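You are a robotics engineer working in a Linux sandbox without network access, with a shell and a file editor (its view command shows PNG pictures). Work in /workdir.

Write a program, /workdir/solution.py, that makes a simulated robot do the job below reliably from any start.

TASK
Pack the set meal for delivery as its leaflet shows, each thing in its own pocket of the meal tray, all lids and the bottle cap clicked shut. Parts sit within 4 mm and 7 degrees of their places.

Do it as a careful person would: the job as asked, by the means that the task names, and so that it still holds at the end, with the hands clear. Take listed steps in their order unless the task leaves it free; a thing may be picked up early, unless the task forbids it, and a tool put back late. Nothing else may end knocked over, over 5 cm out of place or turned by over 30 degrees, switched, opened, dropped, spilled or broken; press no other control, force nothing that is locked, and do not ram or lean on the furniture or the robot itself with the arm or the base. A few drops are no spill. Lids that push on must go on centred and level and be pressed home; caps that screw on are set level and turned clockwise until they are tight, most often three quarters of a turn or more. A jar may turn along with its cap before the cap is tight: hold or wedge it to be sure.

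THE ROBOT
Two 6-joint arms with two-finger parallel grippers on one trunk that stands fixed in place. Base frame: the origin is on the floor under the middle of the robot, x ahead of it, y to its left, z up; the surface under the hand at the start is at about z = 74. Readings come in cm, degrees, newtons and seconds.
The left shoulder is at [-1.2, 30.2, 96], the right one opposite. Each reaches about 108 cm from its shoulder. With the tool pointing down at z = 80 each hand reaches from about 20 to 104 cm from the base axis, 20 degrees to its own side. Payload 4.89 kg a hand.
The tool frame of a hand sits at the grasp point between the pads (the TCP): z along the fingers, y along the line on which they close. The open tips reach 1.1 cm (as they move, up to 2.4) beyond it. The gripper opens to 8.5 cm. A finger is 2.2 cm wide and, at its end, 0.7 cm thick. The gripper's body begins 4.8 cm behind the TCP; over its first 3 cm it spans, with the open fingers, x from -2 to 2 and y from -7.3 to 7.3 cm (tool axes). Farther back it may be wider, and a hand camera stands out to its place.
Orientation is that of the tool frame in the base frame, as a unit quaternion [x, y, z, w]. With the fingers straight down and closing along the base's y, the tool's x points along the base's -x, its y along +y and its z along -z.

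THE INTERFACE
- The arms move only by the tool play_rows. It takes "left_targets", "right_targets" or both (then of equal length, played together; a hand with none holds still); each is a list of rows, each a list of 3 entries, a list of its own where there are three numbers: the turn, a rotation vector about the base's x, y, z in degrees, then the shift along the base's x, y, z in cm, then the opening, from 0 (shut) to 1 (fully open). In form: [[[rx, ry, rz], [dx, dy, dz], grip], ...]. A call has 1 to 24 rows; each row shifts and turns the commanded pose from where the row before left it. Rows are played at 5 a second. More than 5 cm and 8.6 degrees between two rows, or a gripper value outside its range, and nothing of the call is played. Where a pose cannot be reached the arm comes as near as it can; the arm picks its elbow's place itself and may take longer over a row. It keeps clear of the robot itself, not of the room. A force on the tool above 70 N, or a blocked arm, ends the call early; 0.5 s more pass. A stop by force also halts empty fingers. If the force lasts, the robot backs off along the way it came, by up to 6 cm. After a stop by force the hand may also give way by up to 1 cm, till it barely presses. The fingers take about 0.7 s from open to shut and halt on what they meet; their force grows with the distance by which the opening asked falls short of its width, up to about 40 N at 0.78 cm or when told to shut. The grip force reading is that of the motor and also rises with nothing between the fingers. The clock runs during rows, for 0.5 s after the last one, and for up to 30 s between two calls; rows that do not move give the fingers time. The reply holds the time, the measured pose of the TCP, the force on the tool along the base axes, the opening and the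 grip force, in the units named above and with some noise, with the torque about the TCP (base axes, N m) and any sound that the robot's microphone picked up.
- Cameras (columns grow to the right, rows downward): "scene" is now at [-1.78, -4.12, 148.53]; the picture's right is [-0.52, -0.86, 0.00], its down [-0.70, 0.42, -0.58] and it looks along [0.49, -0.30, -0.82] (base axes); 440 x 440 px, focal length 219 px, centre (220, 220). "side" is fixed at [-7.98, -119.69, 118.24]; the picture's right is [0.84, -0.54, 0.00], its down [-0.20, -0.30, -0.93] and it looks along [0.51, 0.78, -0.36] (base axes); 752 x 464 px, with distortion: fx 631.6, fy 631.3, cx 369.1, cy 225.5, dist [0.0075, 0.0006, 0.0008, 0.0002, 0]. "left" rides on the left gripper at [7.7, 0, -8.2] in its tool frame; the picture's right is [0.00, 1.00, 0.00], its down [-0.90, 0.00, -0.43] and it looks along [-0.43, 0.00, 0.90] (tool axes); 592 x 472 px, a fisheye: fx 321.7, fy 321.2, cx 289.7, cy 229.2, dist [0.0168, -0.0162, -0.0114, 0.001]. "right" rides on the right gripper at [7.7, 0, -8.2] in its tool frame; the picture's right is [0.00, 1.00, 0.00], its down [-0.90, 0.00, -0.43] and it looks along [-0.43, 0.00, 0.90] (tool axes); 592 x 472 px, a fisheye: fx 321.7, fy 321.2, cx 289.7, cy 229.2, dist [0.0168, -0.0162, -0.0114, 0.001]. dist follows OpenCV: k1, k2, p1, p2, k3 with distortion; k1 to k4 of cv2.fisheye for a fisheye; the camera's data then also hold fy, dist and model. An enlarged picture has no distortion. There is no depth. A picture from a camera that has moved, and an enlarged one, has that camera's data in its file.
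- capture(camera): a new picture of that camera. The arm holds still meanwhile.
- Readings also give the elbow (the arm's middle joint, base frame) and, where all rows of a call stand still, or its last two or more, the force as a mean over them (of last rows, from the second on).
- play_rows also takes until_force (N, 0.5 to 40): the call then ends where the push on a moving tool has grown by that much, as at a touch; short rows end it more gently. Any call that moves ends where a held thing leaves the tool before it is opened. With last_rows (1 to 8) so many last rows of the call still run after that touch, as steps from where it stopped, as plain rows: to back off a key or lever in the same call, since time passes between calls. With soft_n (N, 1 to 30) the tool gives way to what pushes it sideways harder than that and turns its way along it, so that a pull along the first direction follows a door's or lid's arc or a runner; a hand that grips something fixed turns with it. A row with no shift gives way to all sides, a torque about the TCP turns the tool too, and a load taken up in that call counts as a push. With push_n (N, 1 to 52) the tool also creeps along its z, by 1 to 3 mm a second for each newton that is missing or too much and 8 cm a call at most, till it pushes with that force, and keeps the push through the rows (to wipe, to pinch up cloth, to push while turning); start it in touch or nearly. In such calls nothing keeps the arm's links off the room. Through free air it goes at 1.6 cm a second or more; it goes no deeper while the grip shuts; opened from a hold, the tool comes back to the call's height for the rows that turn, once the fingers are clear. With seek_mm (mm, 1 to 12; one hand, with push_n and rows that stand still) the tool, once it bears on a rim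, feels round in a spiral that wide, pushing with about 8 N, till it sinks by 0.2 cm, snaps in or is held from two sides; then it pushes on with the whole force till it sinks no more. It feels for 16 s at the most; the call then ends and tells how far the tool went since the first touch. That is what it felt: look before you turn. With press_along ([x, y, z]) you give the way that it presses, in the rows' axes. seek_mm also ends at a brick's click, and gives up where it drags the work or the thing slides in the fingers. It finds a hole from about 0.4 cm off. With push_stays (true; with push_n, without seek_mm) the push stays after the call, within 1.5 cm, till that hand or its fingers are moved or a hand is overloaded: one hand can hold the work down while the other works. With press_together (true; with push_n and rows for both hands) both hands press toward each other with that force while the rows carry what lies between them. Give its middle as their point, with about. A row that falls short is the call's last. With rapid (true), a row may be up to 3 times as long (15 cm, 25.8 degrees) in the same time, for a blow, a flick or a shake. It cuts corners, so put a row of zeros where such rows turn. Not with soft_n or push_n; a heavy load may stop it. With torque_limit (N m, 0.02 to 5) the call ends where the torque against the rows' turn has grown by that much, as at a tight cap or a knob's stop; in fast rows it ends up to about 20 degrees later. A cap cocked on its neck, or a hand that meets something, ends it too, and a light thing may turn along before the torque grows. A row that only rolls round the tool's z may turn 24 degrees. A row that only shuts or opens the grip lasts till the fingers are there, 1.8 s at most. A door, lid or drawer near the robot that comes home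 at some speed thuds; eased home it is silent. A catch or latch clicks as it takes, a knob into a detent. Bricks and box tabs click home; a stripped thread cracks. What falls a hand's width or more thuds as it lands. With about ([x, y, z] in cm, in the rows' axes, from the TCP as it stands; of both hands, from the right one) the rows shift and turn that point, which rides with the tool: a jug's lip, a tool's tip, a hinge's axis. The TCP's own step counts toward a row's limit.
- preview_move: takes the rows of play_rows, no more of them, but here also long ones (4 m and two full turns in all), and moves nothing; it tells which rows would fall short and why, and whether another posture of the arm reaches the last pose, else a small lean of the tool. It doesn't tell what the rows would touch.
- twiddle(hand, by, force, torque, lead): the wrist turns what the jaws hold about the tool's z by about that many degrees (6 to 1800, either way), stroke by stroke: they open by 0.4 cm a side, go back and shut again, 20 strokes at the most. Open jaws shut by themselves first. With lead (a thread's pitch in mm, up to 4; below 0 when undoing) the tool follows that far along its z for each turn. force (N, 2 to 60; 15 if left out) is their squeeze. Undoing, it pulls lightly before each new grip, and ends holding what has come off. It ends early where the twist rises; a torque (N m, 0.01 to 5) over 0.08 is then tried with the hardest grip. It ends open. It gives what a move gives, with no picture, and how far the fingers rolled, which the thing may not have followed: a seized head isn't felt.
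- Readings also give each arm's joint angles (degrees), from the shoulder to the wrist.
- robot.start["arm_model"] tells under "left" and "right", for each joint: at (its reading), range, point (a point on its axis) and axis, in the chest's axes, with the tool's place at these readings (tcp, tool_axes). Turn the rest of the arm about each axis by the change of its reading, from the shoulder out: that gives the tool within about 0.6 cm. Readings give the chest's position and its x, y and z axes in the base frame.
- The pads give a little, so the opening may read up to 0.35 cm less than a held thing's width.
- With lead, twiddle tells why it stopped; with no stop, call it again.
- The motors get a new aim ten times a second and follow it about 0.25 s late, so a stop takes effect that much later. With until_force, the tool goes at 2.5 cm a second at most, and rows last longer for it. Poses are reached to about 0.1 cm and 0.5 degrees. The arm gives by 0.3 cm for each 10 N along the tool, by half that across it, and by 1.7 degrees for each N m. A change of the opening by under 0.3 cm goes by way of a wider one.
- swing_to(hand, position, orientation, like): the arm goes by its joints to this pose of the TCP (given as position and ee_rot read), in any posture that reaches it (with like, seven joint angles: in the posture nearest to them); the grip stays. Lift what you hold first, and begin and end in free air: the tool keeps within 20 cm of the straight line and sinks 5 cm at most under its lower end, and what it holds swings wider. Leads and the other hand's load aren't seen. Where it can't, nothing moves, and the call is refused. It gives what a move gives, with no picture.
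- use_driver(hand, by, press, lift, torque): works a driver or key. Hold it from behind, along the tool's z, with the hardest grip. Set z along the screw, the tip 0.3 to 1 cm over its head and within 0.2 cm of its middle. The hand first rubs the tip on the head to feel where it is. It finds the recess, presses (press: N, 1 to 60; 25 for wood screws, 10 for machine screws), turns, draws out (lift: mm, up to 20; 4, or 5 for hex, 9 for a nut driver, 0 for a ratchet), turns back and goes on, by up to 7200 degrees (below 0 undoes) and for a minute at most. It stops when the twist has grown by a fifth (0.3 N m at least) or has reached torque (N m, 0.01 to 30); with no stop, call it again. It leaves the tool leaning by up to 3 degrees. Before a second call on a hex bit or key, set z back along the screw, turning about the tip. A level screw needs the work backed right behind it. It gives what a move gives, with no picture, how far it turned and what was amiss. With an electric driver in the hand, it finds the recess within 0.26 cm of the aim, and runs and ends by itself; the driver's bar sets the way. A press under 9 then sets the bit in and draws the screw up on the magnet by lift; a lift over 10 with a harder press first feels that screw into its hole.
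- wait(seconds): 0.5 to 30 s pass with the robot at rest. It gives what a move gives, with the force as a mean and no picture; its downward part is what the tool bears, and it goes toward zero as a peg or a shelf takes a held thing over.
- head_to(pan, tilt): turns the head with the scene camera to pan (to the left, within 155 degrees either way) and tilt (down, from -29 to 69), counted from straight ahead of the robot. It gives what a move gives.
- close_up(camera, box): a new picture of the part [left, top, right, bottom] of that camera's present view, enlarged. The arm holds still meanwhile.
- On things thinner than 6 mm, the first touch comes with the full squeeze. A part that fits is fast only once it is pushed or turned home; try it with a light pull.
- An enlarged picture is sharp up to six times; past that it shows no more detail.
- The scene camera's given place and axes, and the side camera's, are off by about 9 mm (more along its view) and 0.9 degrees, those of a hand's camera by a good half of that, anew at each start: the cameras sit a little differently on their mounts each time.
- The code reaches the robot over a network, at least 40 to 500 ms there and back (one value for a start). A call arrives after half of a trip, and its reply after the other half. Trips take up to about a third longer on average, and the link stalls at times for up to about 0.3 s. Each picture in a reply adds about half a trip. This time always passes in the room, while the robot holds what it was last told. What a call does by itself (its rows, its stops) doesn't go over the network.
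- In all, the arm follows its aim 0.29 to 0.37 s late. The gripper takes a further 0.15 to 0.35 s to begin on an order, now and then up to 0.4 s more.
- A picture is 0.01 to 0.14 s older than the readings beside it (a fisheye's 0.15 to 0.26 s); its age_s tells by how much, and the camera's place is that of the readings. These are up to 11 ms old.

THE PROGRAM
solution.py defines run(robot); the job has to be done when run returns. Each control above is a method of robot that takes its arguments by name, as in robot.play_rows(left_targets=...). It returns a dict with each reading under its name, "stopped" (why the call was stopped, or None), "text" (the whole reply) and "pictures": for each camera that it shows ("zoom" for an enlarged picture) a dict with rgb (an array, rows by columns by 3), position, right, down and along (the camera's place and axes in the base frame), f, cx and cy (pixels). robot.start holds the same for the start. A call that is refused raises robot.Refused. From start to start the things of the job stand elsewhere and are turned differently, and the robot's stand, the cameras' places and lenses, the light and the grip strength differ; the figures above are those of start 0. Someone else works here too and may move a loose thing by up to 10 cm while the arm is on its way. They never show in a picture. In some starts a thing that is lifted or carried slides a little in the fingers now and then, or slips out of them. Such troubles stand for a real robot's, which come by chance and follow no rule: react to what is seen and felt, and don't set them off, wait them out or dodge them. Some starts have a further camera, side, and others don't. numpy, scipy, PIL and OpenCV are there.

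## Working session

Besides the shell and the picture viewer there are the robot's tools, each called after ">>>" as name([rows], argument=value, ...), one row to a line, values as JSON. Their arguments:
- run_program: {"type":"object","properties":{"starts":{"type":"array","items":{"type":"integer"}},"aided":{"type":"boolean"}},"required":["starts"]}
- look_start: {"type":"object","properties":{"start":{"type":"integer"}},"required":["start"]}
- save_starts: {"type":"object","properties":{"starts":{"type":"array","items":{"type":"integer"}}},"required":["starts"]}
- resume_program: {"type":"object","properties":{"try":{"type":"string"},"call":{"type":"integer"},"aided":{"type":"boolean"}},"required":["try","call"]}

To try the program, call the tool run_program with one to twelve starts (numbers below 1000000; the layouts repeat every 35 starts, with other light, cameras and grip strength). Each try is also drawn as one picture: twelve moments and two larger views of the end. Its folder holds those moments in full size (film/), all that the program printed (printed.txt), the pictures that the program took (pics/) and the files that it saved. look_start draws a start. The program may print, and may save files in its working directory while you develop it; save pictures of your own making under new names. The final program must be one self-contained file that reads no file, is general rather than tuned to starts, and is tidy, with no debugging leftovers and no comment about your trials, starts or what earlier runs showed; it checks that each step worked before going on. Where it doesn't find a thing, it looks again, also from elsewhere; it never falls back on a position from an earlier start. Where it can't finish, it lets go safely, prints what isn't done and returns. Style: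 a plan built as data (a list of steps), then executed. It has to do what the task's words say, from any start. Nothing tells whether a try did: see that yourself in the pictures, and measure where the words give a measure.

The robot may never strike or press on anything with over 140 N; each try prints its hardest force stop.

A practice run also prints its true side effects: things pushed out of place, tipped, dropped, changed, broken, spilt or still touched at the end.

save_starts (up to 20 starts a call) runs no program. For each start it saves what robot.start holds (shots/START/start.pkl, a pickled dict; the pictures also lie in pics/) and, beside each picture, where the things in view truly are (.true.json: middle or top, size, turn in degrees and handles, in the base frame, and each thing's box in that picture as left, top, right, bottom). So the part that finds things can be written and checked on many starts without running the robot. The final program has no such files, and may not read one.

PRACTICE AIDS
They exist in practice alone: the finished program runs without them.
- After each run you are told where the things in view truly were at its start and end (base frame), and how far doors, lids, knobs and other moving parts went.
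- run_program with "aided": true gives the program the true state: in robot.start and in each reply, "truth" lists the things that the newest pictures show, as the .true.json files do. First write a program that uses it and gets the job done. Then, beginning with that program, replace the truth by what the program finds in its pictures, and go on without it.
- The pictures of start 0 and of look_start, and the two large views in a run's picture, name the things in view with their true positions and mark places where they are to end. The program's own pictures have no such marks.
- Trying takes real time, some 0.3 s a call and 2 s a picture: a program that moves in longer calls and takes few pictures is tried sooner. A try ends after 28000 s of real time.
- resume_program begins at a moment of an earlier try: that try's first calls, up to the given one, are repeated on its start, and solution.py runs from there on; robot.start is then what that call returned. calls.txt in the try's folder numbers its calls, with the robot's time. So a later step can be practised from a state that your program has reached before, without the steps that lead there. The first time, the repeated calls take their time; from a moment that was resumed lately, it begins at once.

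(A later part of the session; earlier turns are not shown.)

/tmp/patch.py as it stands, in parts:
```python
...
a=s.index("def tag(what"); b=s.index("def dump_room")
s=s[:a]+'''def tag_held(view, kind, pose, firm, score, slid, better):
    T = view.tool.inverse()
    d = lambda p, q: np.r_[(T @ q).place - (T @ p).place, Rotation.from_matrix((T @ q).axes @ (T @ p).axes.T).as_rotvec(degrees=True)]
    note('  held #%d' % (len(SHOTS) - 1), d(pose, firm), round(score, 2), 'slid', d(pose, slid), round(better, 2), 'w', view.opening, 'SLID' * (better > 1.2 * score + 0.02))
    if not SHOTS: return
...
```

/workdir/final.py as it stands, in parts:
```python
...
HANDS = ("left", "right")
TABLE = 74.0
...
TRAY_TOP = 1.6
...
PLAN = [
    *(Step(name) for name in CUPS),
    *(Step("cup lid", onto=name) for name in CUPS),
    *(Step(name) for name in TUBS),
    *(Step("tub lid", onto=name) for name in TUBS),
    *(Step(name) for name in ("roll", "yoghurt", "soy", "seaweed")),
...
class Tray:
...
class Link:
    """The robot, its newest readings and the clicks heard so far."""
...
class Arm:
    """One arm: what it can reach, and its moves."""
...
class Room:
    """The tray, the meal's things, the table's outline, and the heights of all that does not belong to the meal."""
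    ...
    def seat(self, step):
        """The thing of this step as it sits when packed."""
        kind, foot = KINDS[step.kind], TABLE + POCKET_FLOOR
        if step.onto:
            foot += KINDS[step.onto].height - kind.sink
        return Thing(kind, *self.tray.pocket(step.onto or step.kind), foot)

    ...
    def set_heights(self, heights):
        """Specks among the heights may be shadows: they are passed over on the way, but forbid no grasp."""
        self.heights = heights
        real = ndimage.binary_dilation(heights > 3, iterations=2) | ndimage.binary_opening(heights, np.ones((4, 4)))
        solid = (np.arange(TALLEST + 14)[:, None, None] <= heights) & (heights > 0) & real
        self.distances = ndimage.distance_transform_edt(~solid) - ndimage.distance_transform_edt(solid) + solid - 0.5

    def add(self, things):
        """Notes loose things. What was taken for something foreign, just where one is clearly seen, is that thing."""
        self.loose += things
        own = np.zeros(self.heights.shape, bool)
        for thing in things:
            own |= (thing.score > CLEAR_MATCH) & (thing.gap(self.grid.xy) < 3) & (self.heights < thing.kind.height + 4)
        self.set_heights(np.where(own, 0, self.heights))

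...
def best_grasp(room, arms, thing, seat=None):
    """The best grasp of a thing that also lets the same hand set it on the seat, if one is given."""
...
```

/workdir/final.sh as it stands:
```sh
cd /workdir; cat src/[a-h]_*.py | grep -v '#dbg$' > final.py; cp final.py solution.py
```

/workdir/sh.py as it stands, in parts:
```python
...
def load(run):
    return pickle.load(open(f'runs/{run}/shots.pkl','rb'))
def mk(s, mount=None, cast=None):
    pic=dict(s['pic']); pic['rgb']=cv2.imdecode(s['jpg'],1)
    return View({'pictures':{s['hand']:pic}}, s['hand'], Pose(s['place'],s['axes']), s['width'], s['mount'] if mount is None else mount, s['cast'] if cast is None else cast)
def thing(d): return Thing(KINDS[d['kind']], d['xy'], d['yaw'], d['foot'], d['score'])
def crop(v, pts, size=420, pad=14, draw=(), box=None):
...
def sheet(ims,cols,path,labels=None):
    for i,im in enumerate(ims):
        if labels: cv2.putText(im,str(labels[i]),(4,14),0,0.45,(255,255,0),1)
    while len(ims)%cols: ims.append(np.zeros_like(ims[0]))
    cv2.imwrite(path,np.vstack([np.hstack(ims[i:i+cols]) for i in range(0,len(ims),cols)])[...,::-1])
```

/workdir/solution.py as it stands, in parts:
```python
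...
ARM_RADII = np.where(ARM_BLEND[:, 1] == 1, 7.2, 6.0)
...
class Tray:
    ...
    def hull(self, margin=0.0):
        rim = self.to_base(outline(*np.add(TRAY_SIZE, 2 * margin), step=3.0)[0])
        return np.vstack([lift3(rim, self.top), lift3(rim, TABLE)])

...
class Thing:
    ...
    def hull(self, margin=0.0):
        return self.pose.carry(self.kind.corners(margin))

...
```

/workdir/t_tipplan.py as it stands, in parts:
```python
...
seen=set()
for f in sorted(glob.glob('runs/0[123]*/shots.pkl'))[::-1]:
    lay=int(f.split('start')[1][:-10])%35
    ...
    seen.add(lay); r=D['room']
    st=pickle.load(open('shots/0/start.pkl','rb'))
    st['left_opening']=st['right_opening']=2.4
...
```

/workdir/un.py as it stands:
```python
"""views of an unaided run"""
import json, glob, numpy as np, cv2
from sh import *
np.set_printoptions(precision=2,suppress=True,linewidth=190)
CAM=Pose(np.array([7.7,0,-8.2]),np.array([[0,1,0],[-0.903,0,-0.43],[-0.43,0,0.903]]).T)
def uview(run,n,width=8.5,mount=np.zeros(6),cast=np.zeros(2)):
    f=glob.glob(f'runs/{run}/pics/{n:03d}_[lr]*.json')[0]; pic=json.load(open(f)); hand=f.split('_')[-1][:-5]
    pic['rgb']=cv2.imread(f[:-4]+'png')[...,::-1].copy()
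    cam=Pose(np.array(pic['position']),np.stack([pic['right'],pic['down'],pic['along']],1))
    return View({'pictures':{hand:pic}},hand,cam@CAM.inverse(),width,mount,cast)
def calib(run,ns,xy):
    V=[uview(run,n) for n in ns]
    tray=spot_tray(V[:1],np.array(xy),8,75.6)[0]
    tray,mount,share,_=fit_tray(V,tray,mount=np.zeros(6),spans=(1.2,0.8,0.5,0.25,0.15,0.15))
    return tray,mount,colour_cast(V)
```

>>> run_program(starts=[34,27,33,17], aided=true)

```text
start 34: the program ran to its end; ended at 747 s after 286 calls; force stops 0; side effects: none; picture: runs/038_start34/film.png
truly, at the start (base frame, cm): meal tray middle [68.9, -0.1, 74.8], turned -43.0 degrees; kimchi cup middle [38.8, 15.4, 75.9], turned -39.0 degrees; pickled radish cup middle [48.0, -5.6, 75.9], turned -65.0 degrees; spinach cup middle [64.9, 36.9, 75.9], turned -69.0 degrees; braised bean cup middle [46.0, 6.8, 75.9], turned 10.0 degrees; carrot salad cup middle [32.4, 7.5, 75.9], turned -97.0 degrees; rice tub middle [87.9, -15.5, 75.9], turned -58.0 degrees; rolled omelette tub middle [88.7, -31.1, 75.9], turned -62.0 degrees; foil rice roll middle [75.7, -31.4, 75.9], turned -46.0 degrees; yoghurt drink middle [52.0, 40.0, 77.7], turned -70.0 degrees; soy sauce bottle middle [28.5, 15.1, 76.5], turned 153.0 degrees; seaweed packet middle [67.6, -22.5, 76.2], turned 23.0 degrees; cutlery box middle [98.0, -11.0, 75.1], turned -45.0 degrees; round lid middle [55.5, 16.2, 74.5], turned -48.0 degrees; round lid middle [54.4, 25.7, 74.5], turned 47.0 degrees; round lid middle [46.4, 22.5, 74.5], turned -46.0 degrees
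truly, at the end (base frame, cm): meal tray middle [68.6, 0.2, 74.8], turned -44.0 degrees; kimchi cup middle [38.8, 15.4, 75.9], turned -39.0 degrees; pickled radish cup middle [48.0, -5.6, 75.9], turned -65.0 degrees; spinach cup middle [64.9, 36.9, 75.9], turned -69.0 degrees; braised bean cup middle [46.0, 6.8, 75.9], turned 10.0 degrees; carrot salad cup middle [32.4, 7.5, 75.9], turned -97.0 degrees; rice tub middle [62.9, 7.5, 76.3], turned -44.0 degrees; rolled omelette tub middle [71.3, -0.5, 76.3], turned -44.0 degrees; foil rice roll middle [59.5, 1.6, 76.3], turned -44.0 degrees; yoghurt drink middle [52.0, 40.0, 77.7], turned -70.0 degrees; soy sauce bottle middle [28.5, 15.1, 76.5], turned 153.0 degrees; seaweed packet middle [73.3, -12.7, 76.6], turned 137.0 degrees; cutlery box middle [59.2, -5.2, 75.5], turned 136.0 degrees; round lid middle [55.5, 16.2, 74.5], turned -48.0 degrees; round lid middle [54.4, 25.7, 74.5], turned 47.0 degrees; round lid middle [46.4, 22.5, 74.5], turned -46.0 degrees
seaweed into its pocket: LAID seaweed
seaweed into its pocket: the left arm did not get through (out of reach)
cutlery into its pocket: LAID cutlery
DONE ['rice into its pocket', 'omelette into its pocket', 'roll into its pocket', 'seaweed into its pocket', 'cutlery into its pocket']
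The meal is packed.
real 943 s cpu 108 s, 77 pictures, 209 calls troubles 4

start 27: the program ran to its end; ended at 481 s after 198 calls; force stops 0; side effects: none; picture: runs/038_start27/film.png
truly, at the start (base frame, cm): meal tray middle [45.9, -44.0, 74.8], turned -88.0 degrees; kimchi cup middle [48.8, -14.0, 75.9], turned -95.0 degrees; pickled radish cup middle [30.9, -23.2, 75.9], turned 171.0 degrees; spinach cup middle [35.9, 0.9, 75.9], turned 60.0 degrees; braised bean cup middle [39.5, -23.9, 75.9], turned 90.0 degrees; carrot salad cup middle [32.7, -14.3, 75.9], turned -88.0 degrees; rice tub middle [50.6, -69.7, 75.9], turned -95.0 degrees; rolled omelette tub middle [38.8, -79.5, 75.9], turned -64.0 degrees; foil rice roll middle [28.9, -69.1, 75.9], turned 79.0 degrees; yoghurt drink middle [57.6, -2.9, 77.7], turned -129.0 degrees; soy sauce bottle middle [39.0, -14.3, 76.5], turned 70.0 degrees; seaweed packet middle [28.8, -87.0, 76.2], turned 168.0 degrees; cutlery box middle [57.0, -74.5, 75.1], turned -87.0 degrees; round lid middle [50.5, -22.4, 74.5], turned 3.0 degrees; round lid middle [64.7, -23.4, 74.5], turned -82.0 degrees; round lid middle [79.5, -19.9, 74.5], turned -49.0 degrees
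truly, at the end (base frame, cm): meal tray middle [46.0, -44.0, 74.8], turned -88.0 degrees; kimchi cup middle [48.8, -14.0, 75.9], turned -95.0 degrees; pickled radish cup middle [30.9, -23.2, 75.9], turned 171.0 degrees; spinach cup middle [35.9, 0.9, 75.9], turned 60.0 degrees; braised bean cup middle [39.5, -23.9, 75.9], turned 90.0 degrees; carrot salad cup middle [32.7, -14.3, 75.9], turned -88.0 degrees; rice tub middle [47.0, -35.0, 76.3], turned -87.0 degrees; rolled omelette tub middle [47.3, -46.5, 76.3], turned -88.0 degrees; foil rice roll middle [40.3, -36.9, 76.3], turned 93.0 degrees; yoghurt drink middle [57.6, -2.9, 77.7], turned -129.0 degrees; soy sauce bottle middle [39.0, -14.3, 76.5], turned 70.0 degrees; seaweed packet middle [40.4, -56.7, 76.6], turned 92.0 degrees; cutlery box middle [35.4, -41.4, 75.5], turned -88.0 degrees; round lid middle [50.5, -22.4, 74.5], turned 3.0 degrees; round lid middle [64.7, -23.4, 74.5], turned -82.0 degrees; round lid middle [79.5, -19.9, 74.5], turned -49.0 degrees
seaweed into its pocket: LAID seaweed
cutlery into its pocket: LAID cutlery
DONE ['rice into its pocket', 'omelette into its pocket', 'roll into its pocket', 'seaweed into its pocket', 'cutlery into its pocket']
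The meal is packed.
real 611 s cpu 69 s, 56 pictures, 142 calls troubles 2

start 33: the program ran to its end; ended at 471 s after 214 calls; force stops 0; side effects: none; picture: runs/038_start33/film.png
truly, at the start (base frame, cm): meal tray middle [53.6, -55.9, 74.8], turned 0.0 degrees; kimchi cup middle [43.9, -25.6, 75.9], turned -94.0 degrees; pickled radish cup middle [34.2, -34.4, 75.9], turned 9.0 degrees; spinach cup middle [76.7, -25.3, 75.9], turned 164.0 degrees; braised bean cup middle [44.7, -34.1, 75.9], turned 4.0 degrees; carrot salad cup middle [35.6, -20.1, 75.9], turned -118.0 degrees; rice tub middle [54.8, -79.8, 75.9], turned -76.0 degrees; rolled omelette tub middle [47.8, -93.4, 75.9], turned -71.0 degrees; foil rice roll middle [38.7, -84.0, 75.9], turned -94.0 degrees; yoghurt drink middle [62.1, -11.9, 77.7], turned -92.0 degrees; soy sauce bottle middle [66.7, -34.3, 76.5], turned -20.0 degrees; seaweed packet middle [34.9, -96.1, 76.2], turned -88.0 degrees; cutlery box middle [77.2, -83.4, 75.1], turned -146.0 degrees; round lid middle [72.4, -17.0, 74.5], turned -164.0 degrees; round lid middle [54.5, -24.0, 74.5], turned -19.0 degrees; round lid middle [58.3, -33.6, 74.5], turned -112.0 degrees
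truly, at the end (base frame, cm): meal tray middle [53.6, -55.9, 74.8], turned 0.0 degrees; kimchi cup middle [43.9, -25.6, 75.9], turned -94.0 degrees; pickled radish cup middle [34.2, -34.4, 75.9], turned 9.0 degrees; spinach cup middle [76.7, -25.3, 75.9], turned 164.0 degrees; braised bean cup middle [44.7, -34.1, 75.9], turned 4.0 degrees; carrot salad cup middle [35.6, -20.1, 75.9], turned -118.0 degrees; rice tub middle [44.6, -54.4, 76.3], turned 0.0 degrees; rolled omelette tub middle [56.2, -54.5, 76.3], turned 0.0 degrees; foil rice roll middle [46.4, -61.4, 76.3], turned 0.0 degrees; yoghurt drink middle [62.1, -11.9, 77.7], turned -92.0 degrees; soy sauce bottle middle [66.7, -34.3, 76.5], turned -20.0 degrees; seaweed packet middle [66.1, -62.0, 76.6], turned 1.0 degrees; cutlery box middle [50.6, -66.4, 75.5], turned -180.0 degrees; round lid middle [72.4, -17.0, 74.5], turned -164.0 degrees; round lid middle [54.5, -24.0, 74.5], turned -19.0 degrees; round lid middle [58.3, -33.6, 74.5], turned -112.0 degrees
seaweed into its pocket: LAID seaweed
cutlery into its pocket: LAID cutlery
DONE ['rice into its pocket', 'omelette into its pocket', 'roll into its pocket', 'seaweed into its pocket', 'cutlery into its pocket']
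The meal is packed.
real 621 s cpu 71 s, 57 pictures, 157 calls troubles 2

start 17: the program ran to its end; ended at 648 s after 261 calls; force stops 0; side effects: none; picture: runs/038_start17/film.png
truly, at the start (base frame, cm): meal tray middle [67.0, 12.7, 74.8], turned -45.0 degrees; kimchi cup middle [36.2, 22.7, 75.9], turned -46.0 degrees; pickled radish cup middle [46.0, 26.0, 75.9], turned -45.0 degrees; spinach cup middle [48.6, 33.1, 75.9], turned -42.0 degrees; braised bean cup middle [54.2, 28.1, 75.9], turned -142.0 degrees; carrot salad cup middle [49.2, 5.2, 75.9], turned -29.0 degrees; rice tub middle [87.5, -1.6, 75.9], turned -39.0 degrees; rolled omelette tub middle [89.2, -16.8, 75.9], turned -30.0 degrees; foil rice roll middle [74.7, -15.0, 75.9], turned -58.0 degrees; yoghurt drink middle [36.6, 33.9, 77.7], turned 130.0 degrees; soy sauce bottle middle [38.9, 28.5, 76.5], turned 116.0 degrees; seaweed packet middle [82.9, -27.1, 76.2], turned 124.0 degrees; cutlery box middle [101.7, 1.4, 75.1], turned -44.0 degrees; round lid middle [63.7, 38.4, 74.5], turned -119.0 degrees; round lid middle [52.9, 55.7, 74.5], turned -14.0 degrees; round lid middle [66.0, 51.5, 74.5], turned -58.0 degrees
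truly, at the end (base frame, cm): meal tray middle [67.0, 12.5, 74.8], turned -45.0 degrees; kimchi cup middle [36.2, 22.7, 75.9], turned -46.0 degrees; pickled radish cup middle [46.0, 26.0, 75.9], turned -45.0 degrees; spinach cup middle [48.6, 33.1, 75.9], turned -42.0 degrees; braised bean cup middle [54.2, 28.1, 75.9], turned -142.0 degrees; carrot salad cup middle [49.2, 5.2, 75.9], turned -29.0 degrees; rice tub middle [61.6, 19.9, 76.3], turned -45.0 degrees; rolled omelette tub middle [69.9, 11.6, 76.3], turned -45.0 degrees; foil rice roll middle [58.1, 13.8, 76.3], turned -45.0 degrees; yoghurt drink middle [36.6, 33.9, 77.7], turned 130.0 degrees; soy sauce bottle middle [38.9, 28.5, 76.5], turned 116.0 degrees; seaweed packet middle [71.5, -0.5, 76.6], turned -45.0 degrees; cutlery box middle [57.5, 7.3, 75.5], turned 135.0 degrees; round lid middle [63.7, 38.4, 74.5], turned -119.0 degrees; round lid middle [52.9, 55.7, 74.5], turned -14.0 degrees; round lid middle [66.0, 50.8, 74.5], turned -59.0 degrees
seaweed into its pocket: LAID seaweed
cutlery into its pocket: LAID cutlery
DONE ['rice into its pocket', 'omelette into its pocket', 'roll into its pocket', 'seaweed into its pocket', 'cutlery into its pocket']
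The meal is packed.
real 826 s cpu 76 s, 69 pictures, 192 calls troubles 2
```

```bash
cd /workdir && cp old/final_031.py solution.py; for s in 34 27 33 17; do echo "--- $s"; sed -n '/== seaweed/,$p' runs/038_start$s/log.txt | grep "==\|!!\|placed\|ripple\|  >\|pick\|rescue \|  truth \[\|tipped" | cut -c1-190; done
```

```text
--- 34
== seaweed into its pocket  right lean 0 turn -180 [0.   0.   4.39] cost 0.86 t 213.3
  pick #25 [ 67.58 -22.35] [ 0.2  -0.07] 1.01 fit 0.65 | truth [ 0.02 -0.15] -0.0 tilt 0 z 74.0
  ripple 0.006
  tipped F [ 0.15 -0.06 -0.19] [ 65.34 -20.83  77.39]
!! LAID seaweed
      truth [([65.9, -21.8, 75.1], 90, -51.0)]
  rescue left [ 65.57 -21.15  75.81] yaw -64 lean -15 roll 0.00 5.2 7.0 
     > 318.3  ["left hand out of reach, approached as far as the arm can: row 17 (row 17: the arm would meet the robot's body; short by 0.2 cm and 7.0 degrees)"]
!! the left arm did not get through (out of reach) [ 64.35 -20.76  79.82] 5.29
     > 327.2 stopped in row 24 (left hand): the held thing left the tool ['heard: thud']
!! the left arm did not get through (out of reach)
      truth [([67.1, -14.0, 76.7], 90, -61.0)]
  rescue left [ 68.58 -12.74  77.67] yaw -144 lean -41 roll -0.04 5.2 7.0 
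      truth [([66.7, -20.6, 76.2], 0, 59.0)]
  rescue right [ 66.86 -20.2   78.83] yaw 58 lean -6 roll 0.02 5.2 7.0 
      truth [([66.2, -21.4, 76.2], 0, 61.0)]
== seaweed into its pocket  right lean 0 turn 0 [0.   0.   4.39] cost 0.78 t 521.7
  pick #54 [ 66.14 -21.3 ] [-0.34 -0.53] -0.38 fit 0.61 | truth [ 0.06 -0.1 ] 0.8 tilt 0 z 74.0
  ripple 0.019
     > 567.8 stopped in row 2 (right hand): it sank and bears again, or is held from two sides ['the right tool went since the first touch: [-0.18, -0.16, -1.15]']
  placed #56 [ 73.33 -12.54] [0.07 0.03] -0.16 fit 0.55 | truth [-0.03 -0.16] 1.1 tilt 0 z 74.4
== cutlery into its pocket  right lean 30 turn 0 [ 3.12 -0.    3.91] cost 6.22 t 571.1
  pick #57 [ 97.91 -10.79] [0.04 0.23] -0.15 fit 0.7 | truth [ 0.09 -0.21] 0.2 tilt 0 z 74.0
  ripple 0.044
  tipped F [ 0.01 -0.02  0.22] [ 74.41 -29.53  77.28]
!! LAID cutlery
      truth [([72.4, -26.6, 75.2], 90, 150.0)]
== cutlery into its pocket  right lean 0 turn 0 [0.   0.   3.68] cost 2.09 t 625.9
  pick #65 [ 72.33 -26.53] [ 0.01 -0.07] -0.05 fit 0.66 | truth [ 0.07 -0.07] -0.3 tilt 90 z 74.0
  ripple 0.002
  tipped F [0.23 0.45 1.88] [ 73.51 -29.88  77.04]
== cutlery into its pocket  right lean 0 turn 0 [0.   0.   3.68] cost 2.10 t 663.5
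  pick #68 [ 74.23 -28.97] [-0.17 -0.27] 0.25 fit 0.67 | truth [ 0.07 -0.13] -0.2 tilt 180 z 74.0
  ripple 0.002
  tipped F [0.68 0.68 2.09] [ 75.8  -31.8   77.08]
== cutlery into its pocket  right lean 0 turn 0 [0.   0.   3.68] cost 2.12 t 687.3
  pick #71 [ 76.28 -30.85] [-0.12 -0.15] 0.19 fit 0.66 | truth [ 0.02 -0.15] -0.2 tilt 90 z 74.0
  ripple 0.002
  tipped F [-0.23 -0.01  0.22] [ 75.58 -31.94  77.08]
== cutlery into its pocket  right lean 0 turn 0 [0.   0.   3.68] cost 2.12 t 712.5
  pick #74 [ 76.24 -30.88] [-0.16 -0.18] -0.23 fit 0.69 | truth [ 0.06 -0.12] 0.2 tilt 0 z 74.0
  ripple 0.043
  placed #76 [59.16 -5.13] [-0.01 -0.02] -0.25 fit 0.71 | truth [ 0.04 -0.07] 0.1 tilt 0 z 74.4
--- 27
== seaweed into its pocket  right lean 0 turn -180 [0.   0.   4.39] cost 0.64 t 184.5
  pick #24 [ 28.79 -86.95] [0.24 0.31] -2.25 fit 0.56 | truth [ 0.01 -0.05] 0.3 tilt 0 z 74.0
  ripple 0.012
  tipped F [ 0.13 -0.19  0.38] [ 34.89 -76.23  77.44]
!! LAID seaweed
      truth [([34.1, -77.5, 75.1], 90, 56.0)]
  rescue right [ 34.49 -76.86  75.79] yaw -126 lean -28 roll 0.10 5.2 7.0 
      truth [([36.0, -73.9, 76.2], 0, 3.0)]
== seaweed into its pocket  right lean 0 turn 0 [0.   0.   4.39] cost 0.58 t 311.6
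  pick #39 [ 36.  -73.9] [0.09 0.07] -0.83 fit 0.62 | truth [0. 0.] 1.1 tilt 0 z 74.0
  ripple 0.015
  placed #41 [ 40.3  -56.68] [ 0.11 -0.06] -1.19 fit 0.48 | truth [-0.   -0.02] 1.0 tilt 0 z 74.4
== cutlery into its pocket  right lean 8 turn -180 [-0.21  0.    3.81] cost 2.99 t 355.5
  pick #42 [ 56.97 -74.5 ] [0.18 0.01] 0.06 fit 0.62 | truth [ 0.03 -0.  ] -0.1 tilt 0 z 74.0
  ripple 0.041
  tipped F [-0.53  0.31  1.3 ] [ 56.95 -72.77  77.18]
!! LAID cutlery
      truth [([55.9, -72.0, 75.2], 90, -120.0)]
== cutlery into its pocket  right lean 8 turn 0 [0.21 0.   3.81] cost 3.04 t 403.8
  pick #50 [ 55.88 -72.11] [-0.02 -0.04] -0.16 fit 0.6 | truth [0.02 0.11] 0.2 tilt 90 z 74.0
  ripple 0.003
  tipped F [0.09 0.2  1.33] [ 56.91 -73.35  77.1 ]
== cutlery into its pocket  right lean 8 turn 0 [0.21 0.   3.81] cost 3.04 t 447.4
  pick #53 [ 56.01 -72.45] [ 0.11 -0.45] 0.17 fit 0.63 | truth [ 0.09 -0.05] -0.2 tilt 0 z 74.0
  ripple 0.041
  placed #55 [ 35.34 -41.41] [0.06 0.04] -0.11 fit 0.6 | truth [0.06 0.01] -0.2 tilt 0 z 74.4
--- 33
== seaweed into its pocket  right lean 0 turn 0 [0.   0.   4.39] cost 0.88 t 182.8
  pick #25 [ 34.84 -96.09] [0.1  0.23] 1.76 fit 0.54 | truth [ 0.06 -0.01] 0.2 tilt 0 z 74.0
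  ripple 0.015
  tipped F [ 0.12 -0.06 -0.23] [ 33.62 -95.2   77.43]
!! LAID seaweed
      truth [([34.3, -95.5, 75.1], 90, -98.0)]
  rescue right [ 32.82 -95.32  75.79] yaw -7 lean -40 roll -0.08 5.2 7.0 
      truth [([35.5, -93.1, 76.2], 0, -34.0)]
== seaweed into its pocket  right lean 0 turn 0 [0.   0.   4.39] cost 0.81 t 298.3
  pick #40 [ 35.42 -92.95] [0.12 0.02] -0.39 fit 0.65 | truth [ 0.08 -0.15] -0.5 tilt 0 z 74.0
  ripple 0.007
     > 345.8 stopped in row 2 (right hand): it sank and bears again, or is held from two sides ['the right tool went since the first touch: [0.13, 0.01, -1.15]']
  placed #42 [ 65.92 -61.89] [ 0.02 -0.01] 2.58 fit 0.46 | truth [ 0.18 -0.11] -1.7 tilt 0 z 74.4
== cutlery into its pocket  right lean 0 turn 0 [0.   0.   3.68] cost 2.27 t 349.2
  pick #43 [ 77.16 -83.29] [0.17 0.03] 0.83 fit 0.63 | truth [ 0.04 -0.11] 0.2 tilt 0 z 74.0
  ripple 0.066
  tipped F [-0.15 -0.66  1.14] [ 67.13 -78.34  77.13]
!! LAID cutlery
      truth [([67.8, -77.3, 75.2], 90, 150.0)]
== cutlery into its pocket  right lean 0 turn -180 [0.   0.   3.68] cost 2.03 t 400.4
  pick #51 [ 67.71 -77.27] [-0.03 -0.07] -0.02 fit 0.7 | truth [ 0.09 -0.03] -0.2 tilt 90 z 74.0
  ripple 0.003
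  tipped F [-0.7  -0.18  2.3 ] [ 57.3  -81.13  77.  ]
== cutlery into its pocket  right lean 0 turn -180 [0.   0.   3.68] cost 2.01 t 439.1
  pick #54 [ 56.16 -81.23] [0.46 0.07] -0.34 fit 0.68 | truth [ 0.14 -0.07] 0.3 tilt 0 z 74.0
  ripple 0.048
  placed #56 [ 50.54 -66.31] [-0.03 -0.05] 0.19 fit 0.81 | truth [ 0.06 -0.09] -0.4 tilt 0 z 74.4
--- 17
== seaweed into its pocket  right lean 0 turn 0 [0.   0.   4.39] cost 0.91 t 244.7
  pick #29 [ 82.92 -27.17] [-0.11  0.07] -3.85 fit 0.66 | truth [-0.02  0.07] -2.1 tilt 0 z 74.0
  ripple 0.012
  tipped F [-0.04  0.2   0.08] [ 79.33 -19.8   77.45]
!! LAID seaweed
      truth [([78.8, -18.8, 75.1], 90, 118.0)]
  rescue right [ 79.46 -19.55  75.61] yaw -241 lean -36 roll 0.04 5.2 7.0 
      truth [([78.1, -18.2, 76.2], 0, -58.0)]
== seaweed into its pocket  right lean 0 turn -180 [0.   0.   4.39] cost 0.85 t 371.5
  pick #44 [ 78.18 -18.15] [-0.    0.04] 0.45 fit 0.59 | truth [-0.08 -0.05] -0.4 tilt 0 z 74.0
  ripple 0.016
     > 413.4 stopped in row 2 (right hand): it sank and bears again, or is held from two sides ['the right tool went since the first touch: [-0.13, -0.26, -1.18]']
  placed #46 [71.63 -0.48] [ 0.09 -0.16] -0.96 fit 0.58 | truth [-0.13 -0.02] 0.9 tilt 0 z 74.4
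== cutlery into its pocket RELAY right lean 48 turn 36 [6.25 0.57 3.71] cost 15.31 t 416.9
  pick #47 [101.67   1.43] [-0.11  0.17] 1.19 fit 0.78 | truth [ 0.03 -0.03] -0.2 tilt 0 z 74.0
  ripple 0.047
== cutlery into its pocket  right lean 30 turn 0 [0.6  0.   3.91] cost 4.67 t 448.1
  pick #48 [90.64  5.2 ] [0.34 1.2 ] -2.77 fit 0.74 | truth [-0.04 -0.  ] -0.2 tilt 0 z 74.0
  ripple 0.061
== cutlery into its pocket  right lean 30 turn 0 [0.6  0.   3.91] cost 4.77 t 450.4
  pick #49 [90.64  5.24] [0.   0.04] 0.05 fit 0.7 | truth [-0.04 -0.04] -0.3 tilt 0 z 74.0
  ripple 0.058
  tipped F [ 0.    0.07 -0.23] [ 70.03 -13.55  77.27]
!! LAID cutlery
      truth [([70.2, -12.3, 75.2], 90, 151.0)]
== cutlery into its pocket  left lean 0 turn 0 [0.   0.   3.68] cost 2.10 t 500.1
  pick #57 [ 70.24 -12.2 ] [-0.02 -0.03] -0.15 fit 0.66 | truth [-0.04 -0.1 ] 0.5 tilt 90 z 74.0
  ripple 0.002
  tipped F [0.27 0.18 1.12] [68.29 60.62 77.13]
== cutlery into its pocket  left lean 0 turn 0 [0.   0.   3.68] cost 1.97 t 559.1
  pick #60 [68.31 61.71] [ 0.01 -0.29] -0.17 fit 0.73 
  ripple 0.002
  tipped F [0.32 0.44 1.01] [68.26 60.76 77.14]
== cutlery into its pocket  left lean 0 turn 0 [0.   0.   3.68] cost 1.97 t 582.6
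  pick #63 [68.3  61.95] [-0.   -0.05] -0.47 fit 0.66 | truth [ 0.   -0.05] -0.5 tilt 90 z 74.0
  ripple 0.003
  tipped F [-0.47  0.    0.22] [68.36 60.5  77.14]
== cutlery into its pocket  left lean 0 turn 0 [0.   0.   3.68] cost 1.97 t 608.2
  pick #66 [68.24 61.74] [-0.06 -0.26] 0.13 fit 0.74 | truth [-0.04 -0.04] -0.1 tilt 0 z 74.0
  ripple 0.055
  placed #68 [57.54  7.32] [0.01 0.  ] 0.03 fit 0.69 | truth [-0.04 -0.02] -0.0 tilt 0 z 74.4
```

```bash
cd /workdir && cat > t_r3.py <<'E'
from sh import *
ims=[];labs=[]
for run in ('022_start117','016_start40','029_start213'):
    S=load(run)['shots']
    for i,s in enumerate(S):
        for t in s['tags']:
            if t[0] in('pick','placed') and t[2]['kind']=='roll':
                T=[q for q in s['truth'] or [] if 'rice roll' in q['name']]
                ims.append(crop(mk(s),thing(t[2]).hull(0.5),(240,300),6)); labs.append(f"{run[9:]} {t[0]} tilt {T and T[0]['tilt']}")
sheet(ims[:10],5,'/tmp/a.png',labs[:10])
E
OPENBLAS_NUM_THREADS=1 python t_r3.py; sh final.sh; python -m pyflakes solution.py 2>&1 | head; awk 'length>120' solution.py | wc -l; diff old/final_031.py solution.py | grep '^[<>]' | cut -c1-130
```

```text
python3.13: No module named pyflakes
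0
>     lettering: tuple = ()  # a printed strip along it: its length, and the (y, z) of its two borders
>     def bar(self):
>         """Whether it is about as high as it is wide, so that it may come to lie on any of its long faces."""
>         return abs(self.width - self.height) < 0.5
> 
>     @property
>     @property
>     def guises(self):
>         """The thing and, if it is a bar, its looks after a quarter turn about its length."""
>         gain = self.width - self.height
>         rings = tuple(replace(ring, z=ring.z + gain, width=ring.width - gain) for ring in self.rings)
>         return (self, replace(self, rings=rings)) if self.bar else (self,)
> 
<          sides=(Face(2.25, 5.15, 4.45, TEAL, 0.7, out=1.1),)),
>          sides=(Face(2.25, 5.15, 4.45, TEAL, 0.7, out=1.1),), lettering=(4.0, (1.1, 0.4), (1.1, 1.1))),
<          (Ring(2.15, 19.9, 2.35, 0.3),)),
>          (Ring(2.15, 19.9, 2.35, 0.3),), lettering=(16.0, (-0.4, 2.2), (0.4, 2.2))),
< # Weights that spread balls along the arm, from the elbow over the wrist's joints.
> # Weights that spread balls along the arm, from the elbow over the wrist's joints; the forearm's end is the thickest.
> ARM_RADII = np.where(ARM_BLEND[:, 1] == 1, 7.2, 6.0)
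< LEAST_FIT, CLEAR_FIT = 0.16, 0.36
> LEAST_FIT, CLEAR_FIT, CLOSE_FIT = 0.16, 0.36, 0.45
> LEAST_RIPPLE = 0.016
>     blank: bool = False  # it shows no lettering where it should
> def lettering_ripple(view, kind, pose):
>     """How much the lightness ripples where a thing in this pose has its lettering; next to nothing on a blank face."""
>     long, *borders = kind.lettering
>     along = np.outer(np.arange(-long / 2, long / 2, 0.1), (1, 0, 0))
>     rgb, seen = view.sample(pose.carry(np.linspace(*(along + (0, *border) for border in borders), 9)))
>     light = np.log(rgb.sum(-1) + 36).mean(0)
>     ripple = np.abs(light - ndimage.gaussian_filter1d(light, 3)) * seen.all(0)
>     return float(np.median(ripple[np.abs(along[:, 0]) > 1.3]))
> 
> 
> def right_way_round(views, kind, pose):
>     """The pose of a lying thing, with head and foot swapped if its lettering says so."""
>     if not kind.lettering:
>         return pose
>     ways = [turned_about(kind.middle, pose, turn) for turn in turn3("y", (0, 180))]
>     return max(ways, key=lambda way: sum(lettering_ripple(view, kind, way) for view in views))
> 
> 
<     for guess, match in guesses:
<         pose, fit = polish(views, kind, guess)
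>     for (guess, match), guise in product(guesses, kind.guises):
>         pose, fit = polish(views, guise, guess)
<         return lying[0][0], lying[0][1] / CLEAR_MATCH
>         return right_way_round(views, kind, lying[0][0]), lying[0][1] / CLEAR_MATCH
<         return np.concatenate([points, balls], -2), np.r_[radii, np.full(len(ARM_BLEND), 6.0)]
>         return np.concatenate([points, balls], -2), np.r_[radii, ARM_RADII]
> TIPPING = 57.0  # a bar that leans so far over its long edge sinks onto its next face
> def tipped(load):
>     """A bar in the hand as it will lie once the hand has leaned it over its edge and let it go."""
>     edge = np.array([0, -load.span / 2, 0])
>     leaning = turned_about(edge, Pose(np.array([0, load.span, 0.7]), np.eye(3)), turn3("x", TIPPING))
>     return replace(load, pose=load.pose @ leaning.inverse())
> 
> 
> def drawn_back(tool):
>     """The tool's pose once the fingers are out from under what they held."""
>     return tool.shifted(-7.0 * tool.axes[:, 2])
> 
> 
> def fit_for_tipping(room, arm, tool):
>     """Whether the hand can lean into this pose and draw back from it, with its wrist well above the table."""
>     poses = Pose.stack([tool, drawn_back(tool)])
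>     spare, roll, _, joints = arm.posture(poses)
>     return (spare.min() > 1.0 and np.abs(roll).max() < 115 and joints[..., 2].min() > TABLE + 14
>             and room.clearance(arm, poses, arm.width).min() > 0.3)
> 
> 
>     def may_have_rolled(self, kind):
>         return kind.bar and kind in self.falls
> 
<         view = arm.look()
<         seen = fit_standing(view, thing, 2.6, 8.0)
<         shift, upturned = length(seen.xy - thing.xy), shows_hollow([view], thing.kind, seen.pose)
>         view, kind = arm.look(), thing.kind
>         guises = kind.guises if self.may_have_rolled(kind) else (kind,)
>         fits = [fit_standing(view, replace(thing, kind=guise), 2.6, 8.0) for guise in guises]
>         seen = max(fits, key=lambda fit: fit.score)
>         shift, upturned = length(seen.xy - thing.xy), shows_hollow([view], kind, seen.pose)
<             raise Missing(f"the {thing.kind.name} was not standing where it had been", thing.kind, thing.xy)
>             raise Missing(f"the {kind.name} was not standing where it had been", kind, thing.xy)
>         thing.blank = bool(kind.lettering) and lettering_ripple(view, kind, seen.pose) < LEAST_RIPPLE
<         clicks = self.link.clicks
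>         clicks, gripped = self.link.clicks, arm.load.pose
>         # A long thing that seems to have slid in the fingers can feel deep enough with one end still on the rim.
>         least = CLOSE_FIT if seat.kind.length > 7 and length(arm.load.pose.place - gripped.place) > 0.3 else LEAST_FIT
<         if not (self.link.clicks > clicks if step.onto else deep and seen.score > LEAST_FIT):
>         if not (self.link.clicks > clicks if step.onto else deep and seen.score > least):
<     def set_down(self, arm, stops):
<         """Leaves the load on the table, at the first of these places, and returns it as it then stands."""
>     def touch_down(self, arm, stops):
>         """Lowers the load onto the table, at the first of these places, and returns it as it then stands."""
<         self.release(arm, 0.7, look_rise(load.kind))
>     def set_down(self, arm, stops):
>         stop = self.touch_down(arm, stops)
>         self.release(arm, 0.7, look_rise(stop.kind))
>         return stop
> 
>     def tip_over(self, arm, seat):
>         """Gives a bar a quarter turn: leans it over its edge on the table, and draws the fingers out from under it."""
>         room, arm.load = self.room, tipped(arm.load)
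> 
>         def handy(stop):
>             tool = stop.pose @ arm.load.pose.inverse()
>             return fit_for_tipping(room, arm, tool) and best_grasp(room, self.arms, stop, seat)
> 
>         stop = self.touch_down(arm, filter(handy, stopovers(room, arm, arm.load, arm.pose.place[:2], seat)))
>         self.release(arm, RELEASE_GAP, 0.1)
>         arm.follow([drawn_back(arm.pose)], 1.0)
>         room.loose.append(stop)
> 
<         """Packs the step's thing or, if no single grasp will do for that, moves it to a better place."""
>         """Packs the step's thing or, if no single grasp will do for that, turns it or moves it to a better place."""
<                 if direct:
<                     self.place(arm, step)
<                 else:
>                 if not direct:
>                 elif self.may_have_rolled(seat.kind) and (grasp.thing.blank or arm.width < grasp.span - 0.12):
>                     self.tip_over(arm, seat)
>                 else:
>                     self.place(arm, step)
```

View /tmp/a.png

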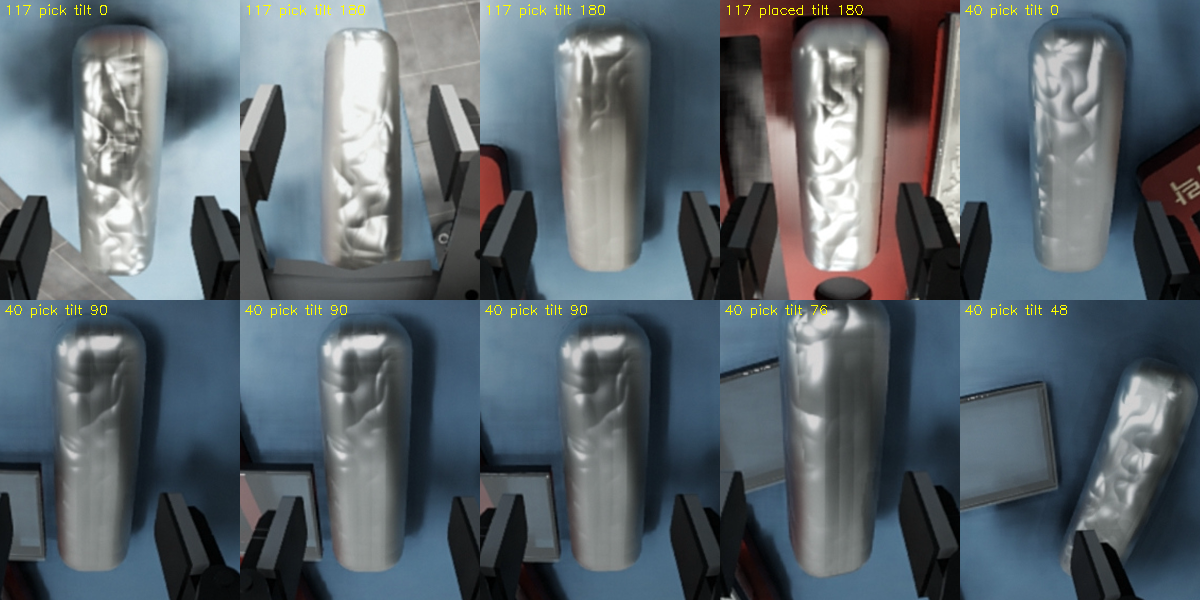

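```bash
cd /workdir && cp solution.py old/final_039.py && cp -r src old/src_039 && cat > t_rad.py <<'E'
from un import *
import time,types,core
seen=set(); par=int(sys.argv[1])
for f in sorted(glob.glob('runs/0[123]*/shots.pkl'))[::-1]:
    lay=int(f.split('start')[1][:-10])%35
    if lay in seen or int(f[5:8])<14 or lay%2!=par: continue
    D=pickle.load(open(f,'rb'))
    if 'room' not in D: continue
    seen.add(lay); r=D['room']
    st=pickle.load(open('shots/0/start.pkl','rb'))
    link=Link(types.SimpleNamespace(start=st)); arms=[Arm(link,h) for h in HANDS]
    for a in arms: a.calibrated=r['cal'][a.hand]
    room=Room(Tray(r['centre'].copy(),r['tray'][1],TABLE+TRAY_TOP)); room.tray=Tray(*r['tray'],TABLE+TRAY_TOP); room.depth=r['depth']; room.set_heights(r['heights'])
    out=[]
    for k,step in enumerate(PLAN):
        if k and PLAN[k-1].kind==step.kind: continue
        room.done=PLAN[:k]
        room.loose=[thing(d) for d in r['loose'] if d['kind'] in [s.kind for s in PLAN[k:]]]
        for T in [t for t in room.loose if t.kind.name==step.kind]:
            res=[]
            for rad in (7.2,6.0):
                core.ARM_RADII[7]=rad
                g=best_grasp(room,arms,T,room.seat(step)); g2=g or best_grasp(room,arms,T)
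                res.append(('D' if g else 'R' if g2 else 'NONE', round(g2.cost,1) if g2 else 0))
                if g and g.cost<2.5: break
            if len(res)>1 and (res[0][0]!=res[1][0] or abs(res[0][1]-res[1][1])>0.5): out.append((step.kind,str(res).replace('np.float64','')))
    print(lay,out,end='; ',flush=True)
E
(OPENBLAS_NUM_THREADS=1 timeout 300 python t_rad.py 0 > /tmp/r0.txt 2>&1 &  OPENBLAS_NUM_THREADS=1 timeout 300 python t_rad.py 1 > /tmp/r1.txt 2>&1; wait); cat /tmp/r0.txt /tmp/r1.txt; cmp solution.py final.py
```

```text
34 []; 26 []; 32 []; 20 []; 24 []; 22 []; 8 [('cup lid', "[('D', (3.1)), ('D', (1.9))]")]; 2 []; 16 []; 12 []; 10 []; 6 []; 0 []; 4 []; 18 []; 14 []; 33 []; 27 []; 17 []; 31 []; 21 []; 9 [('cutlery', "[('D', (3.2)), ('D', (2.6))]")]; 3 []; 23 []; 15 []; 19 []; 11 []; 5 []; 13 []; 1 []; 7 []; 
```

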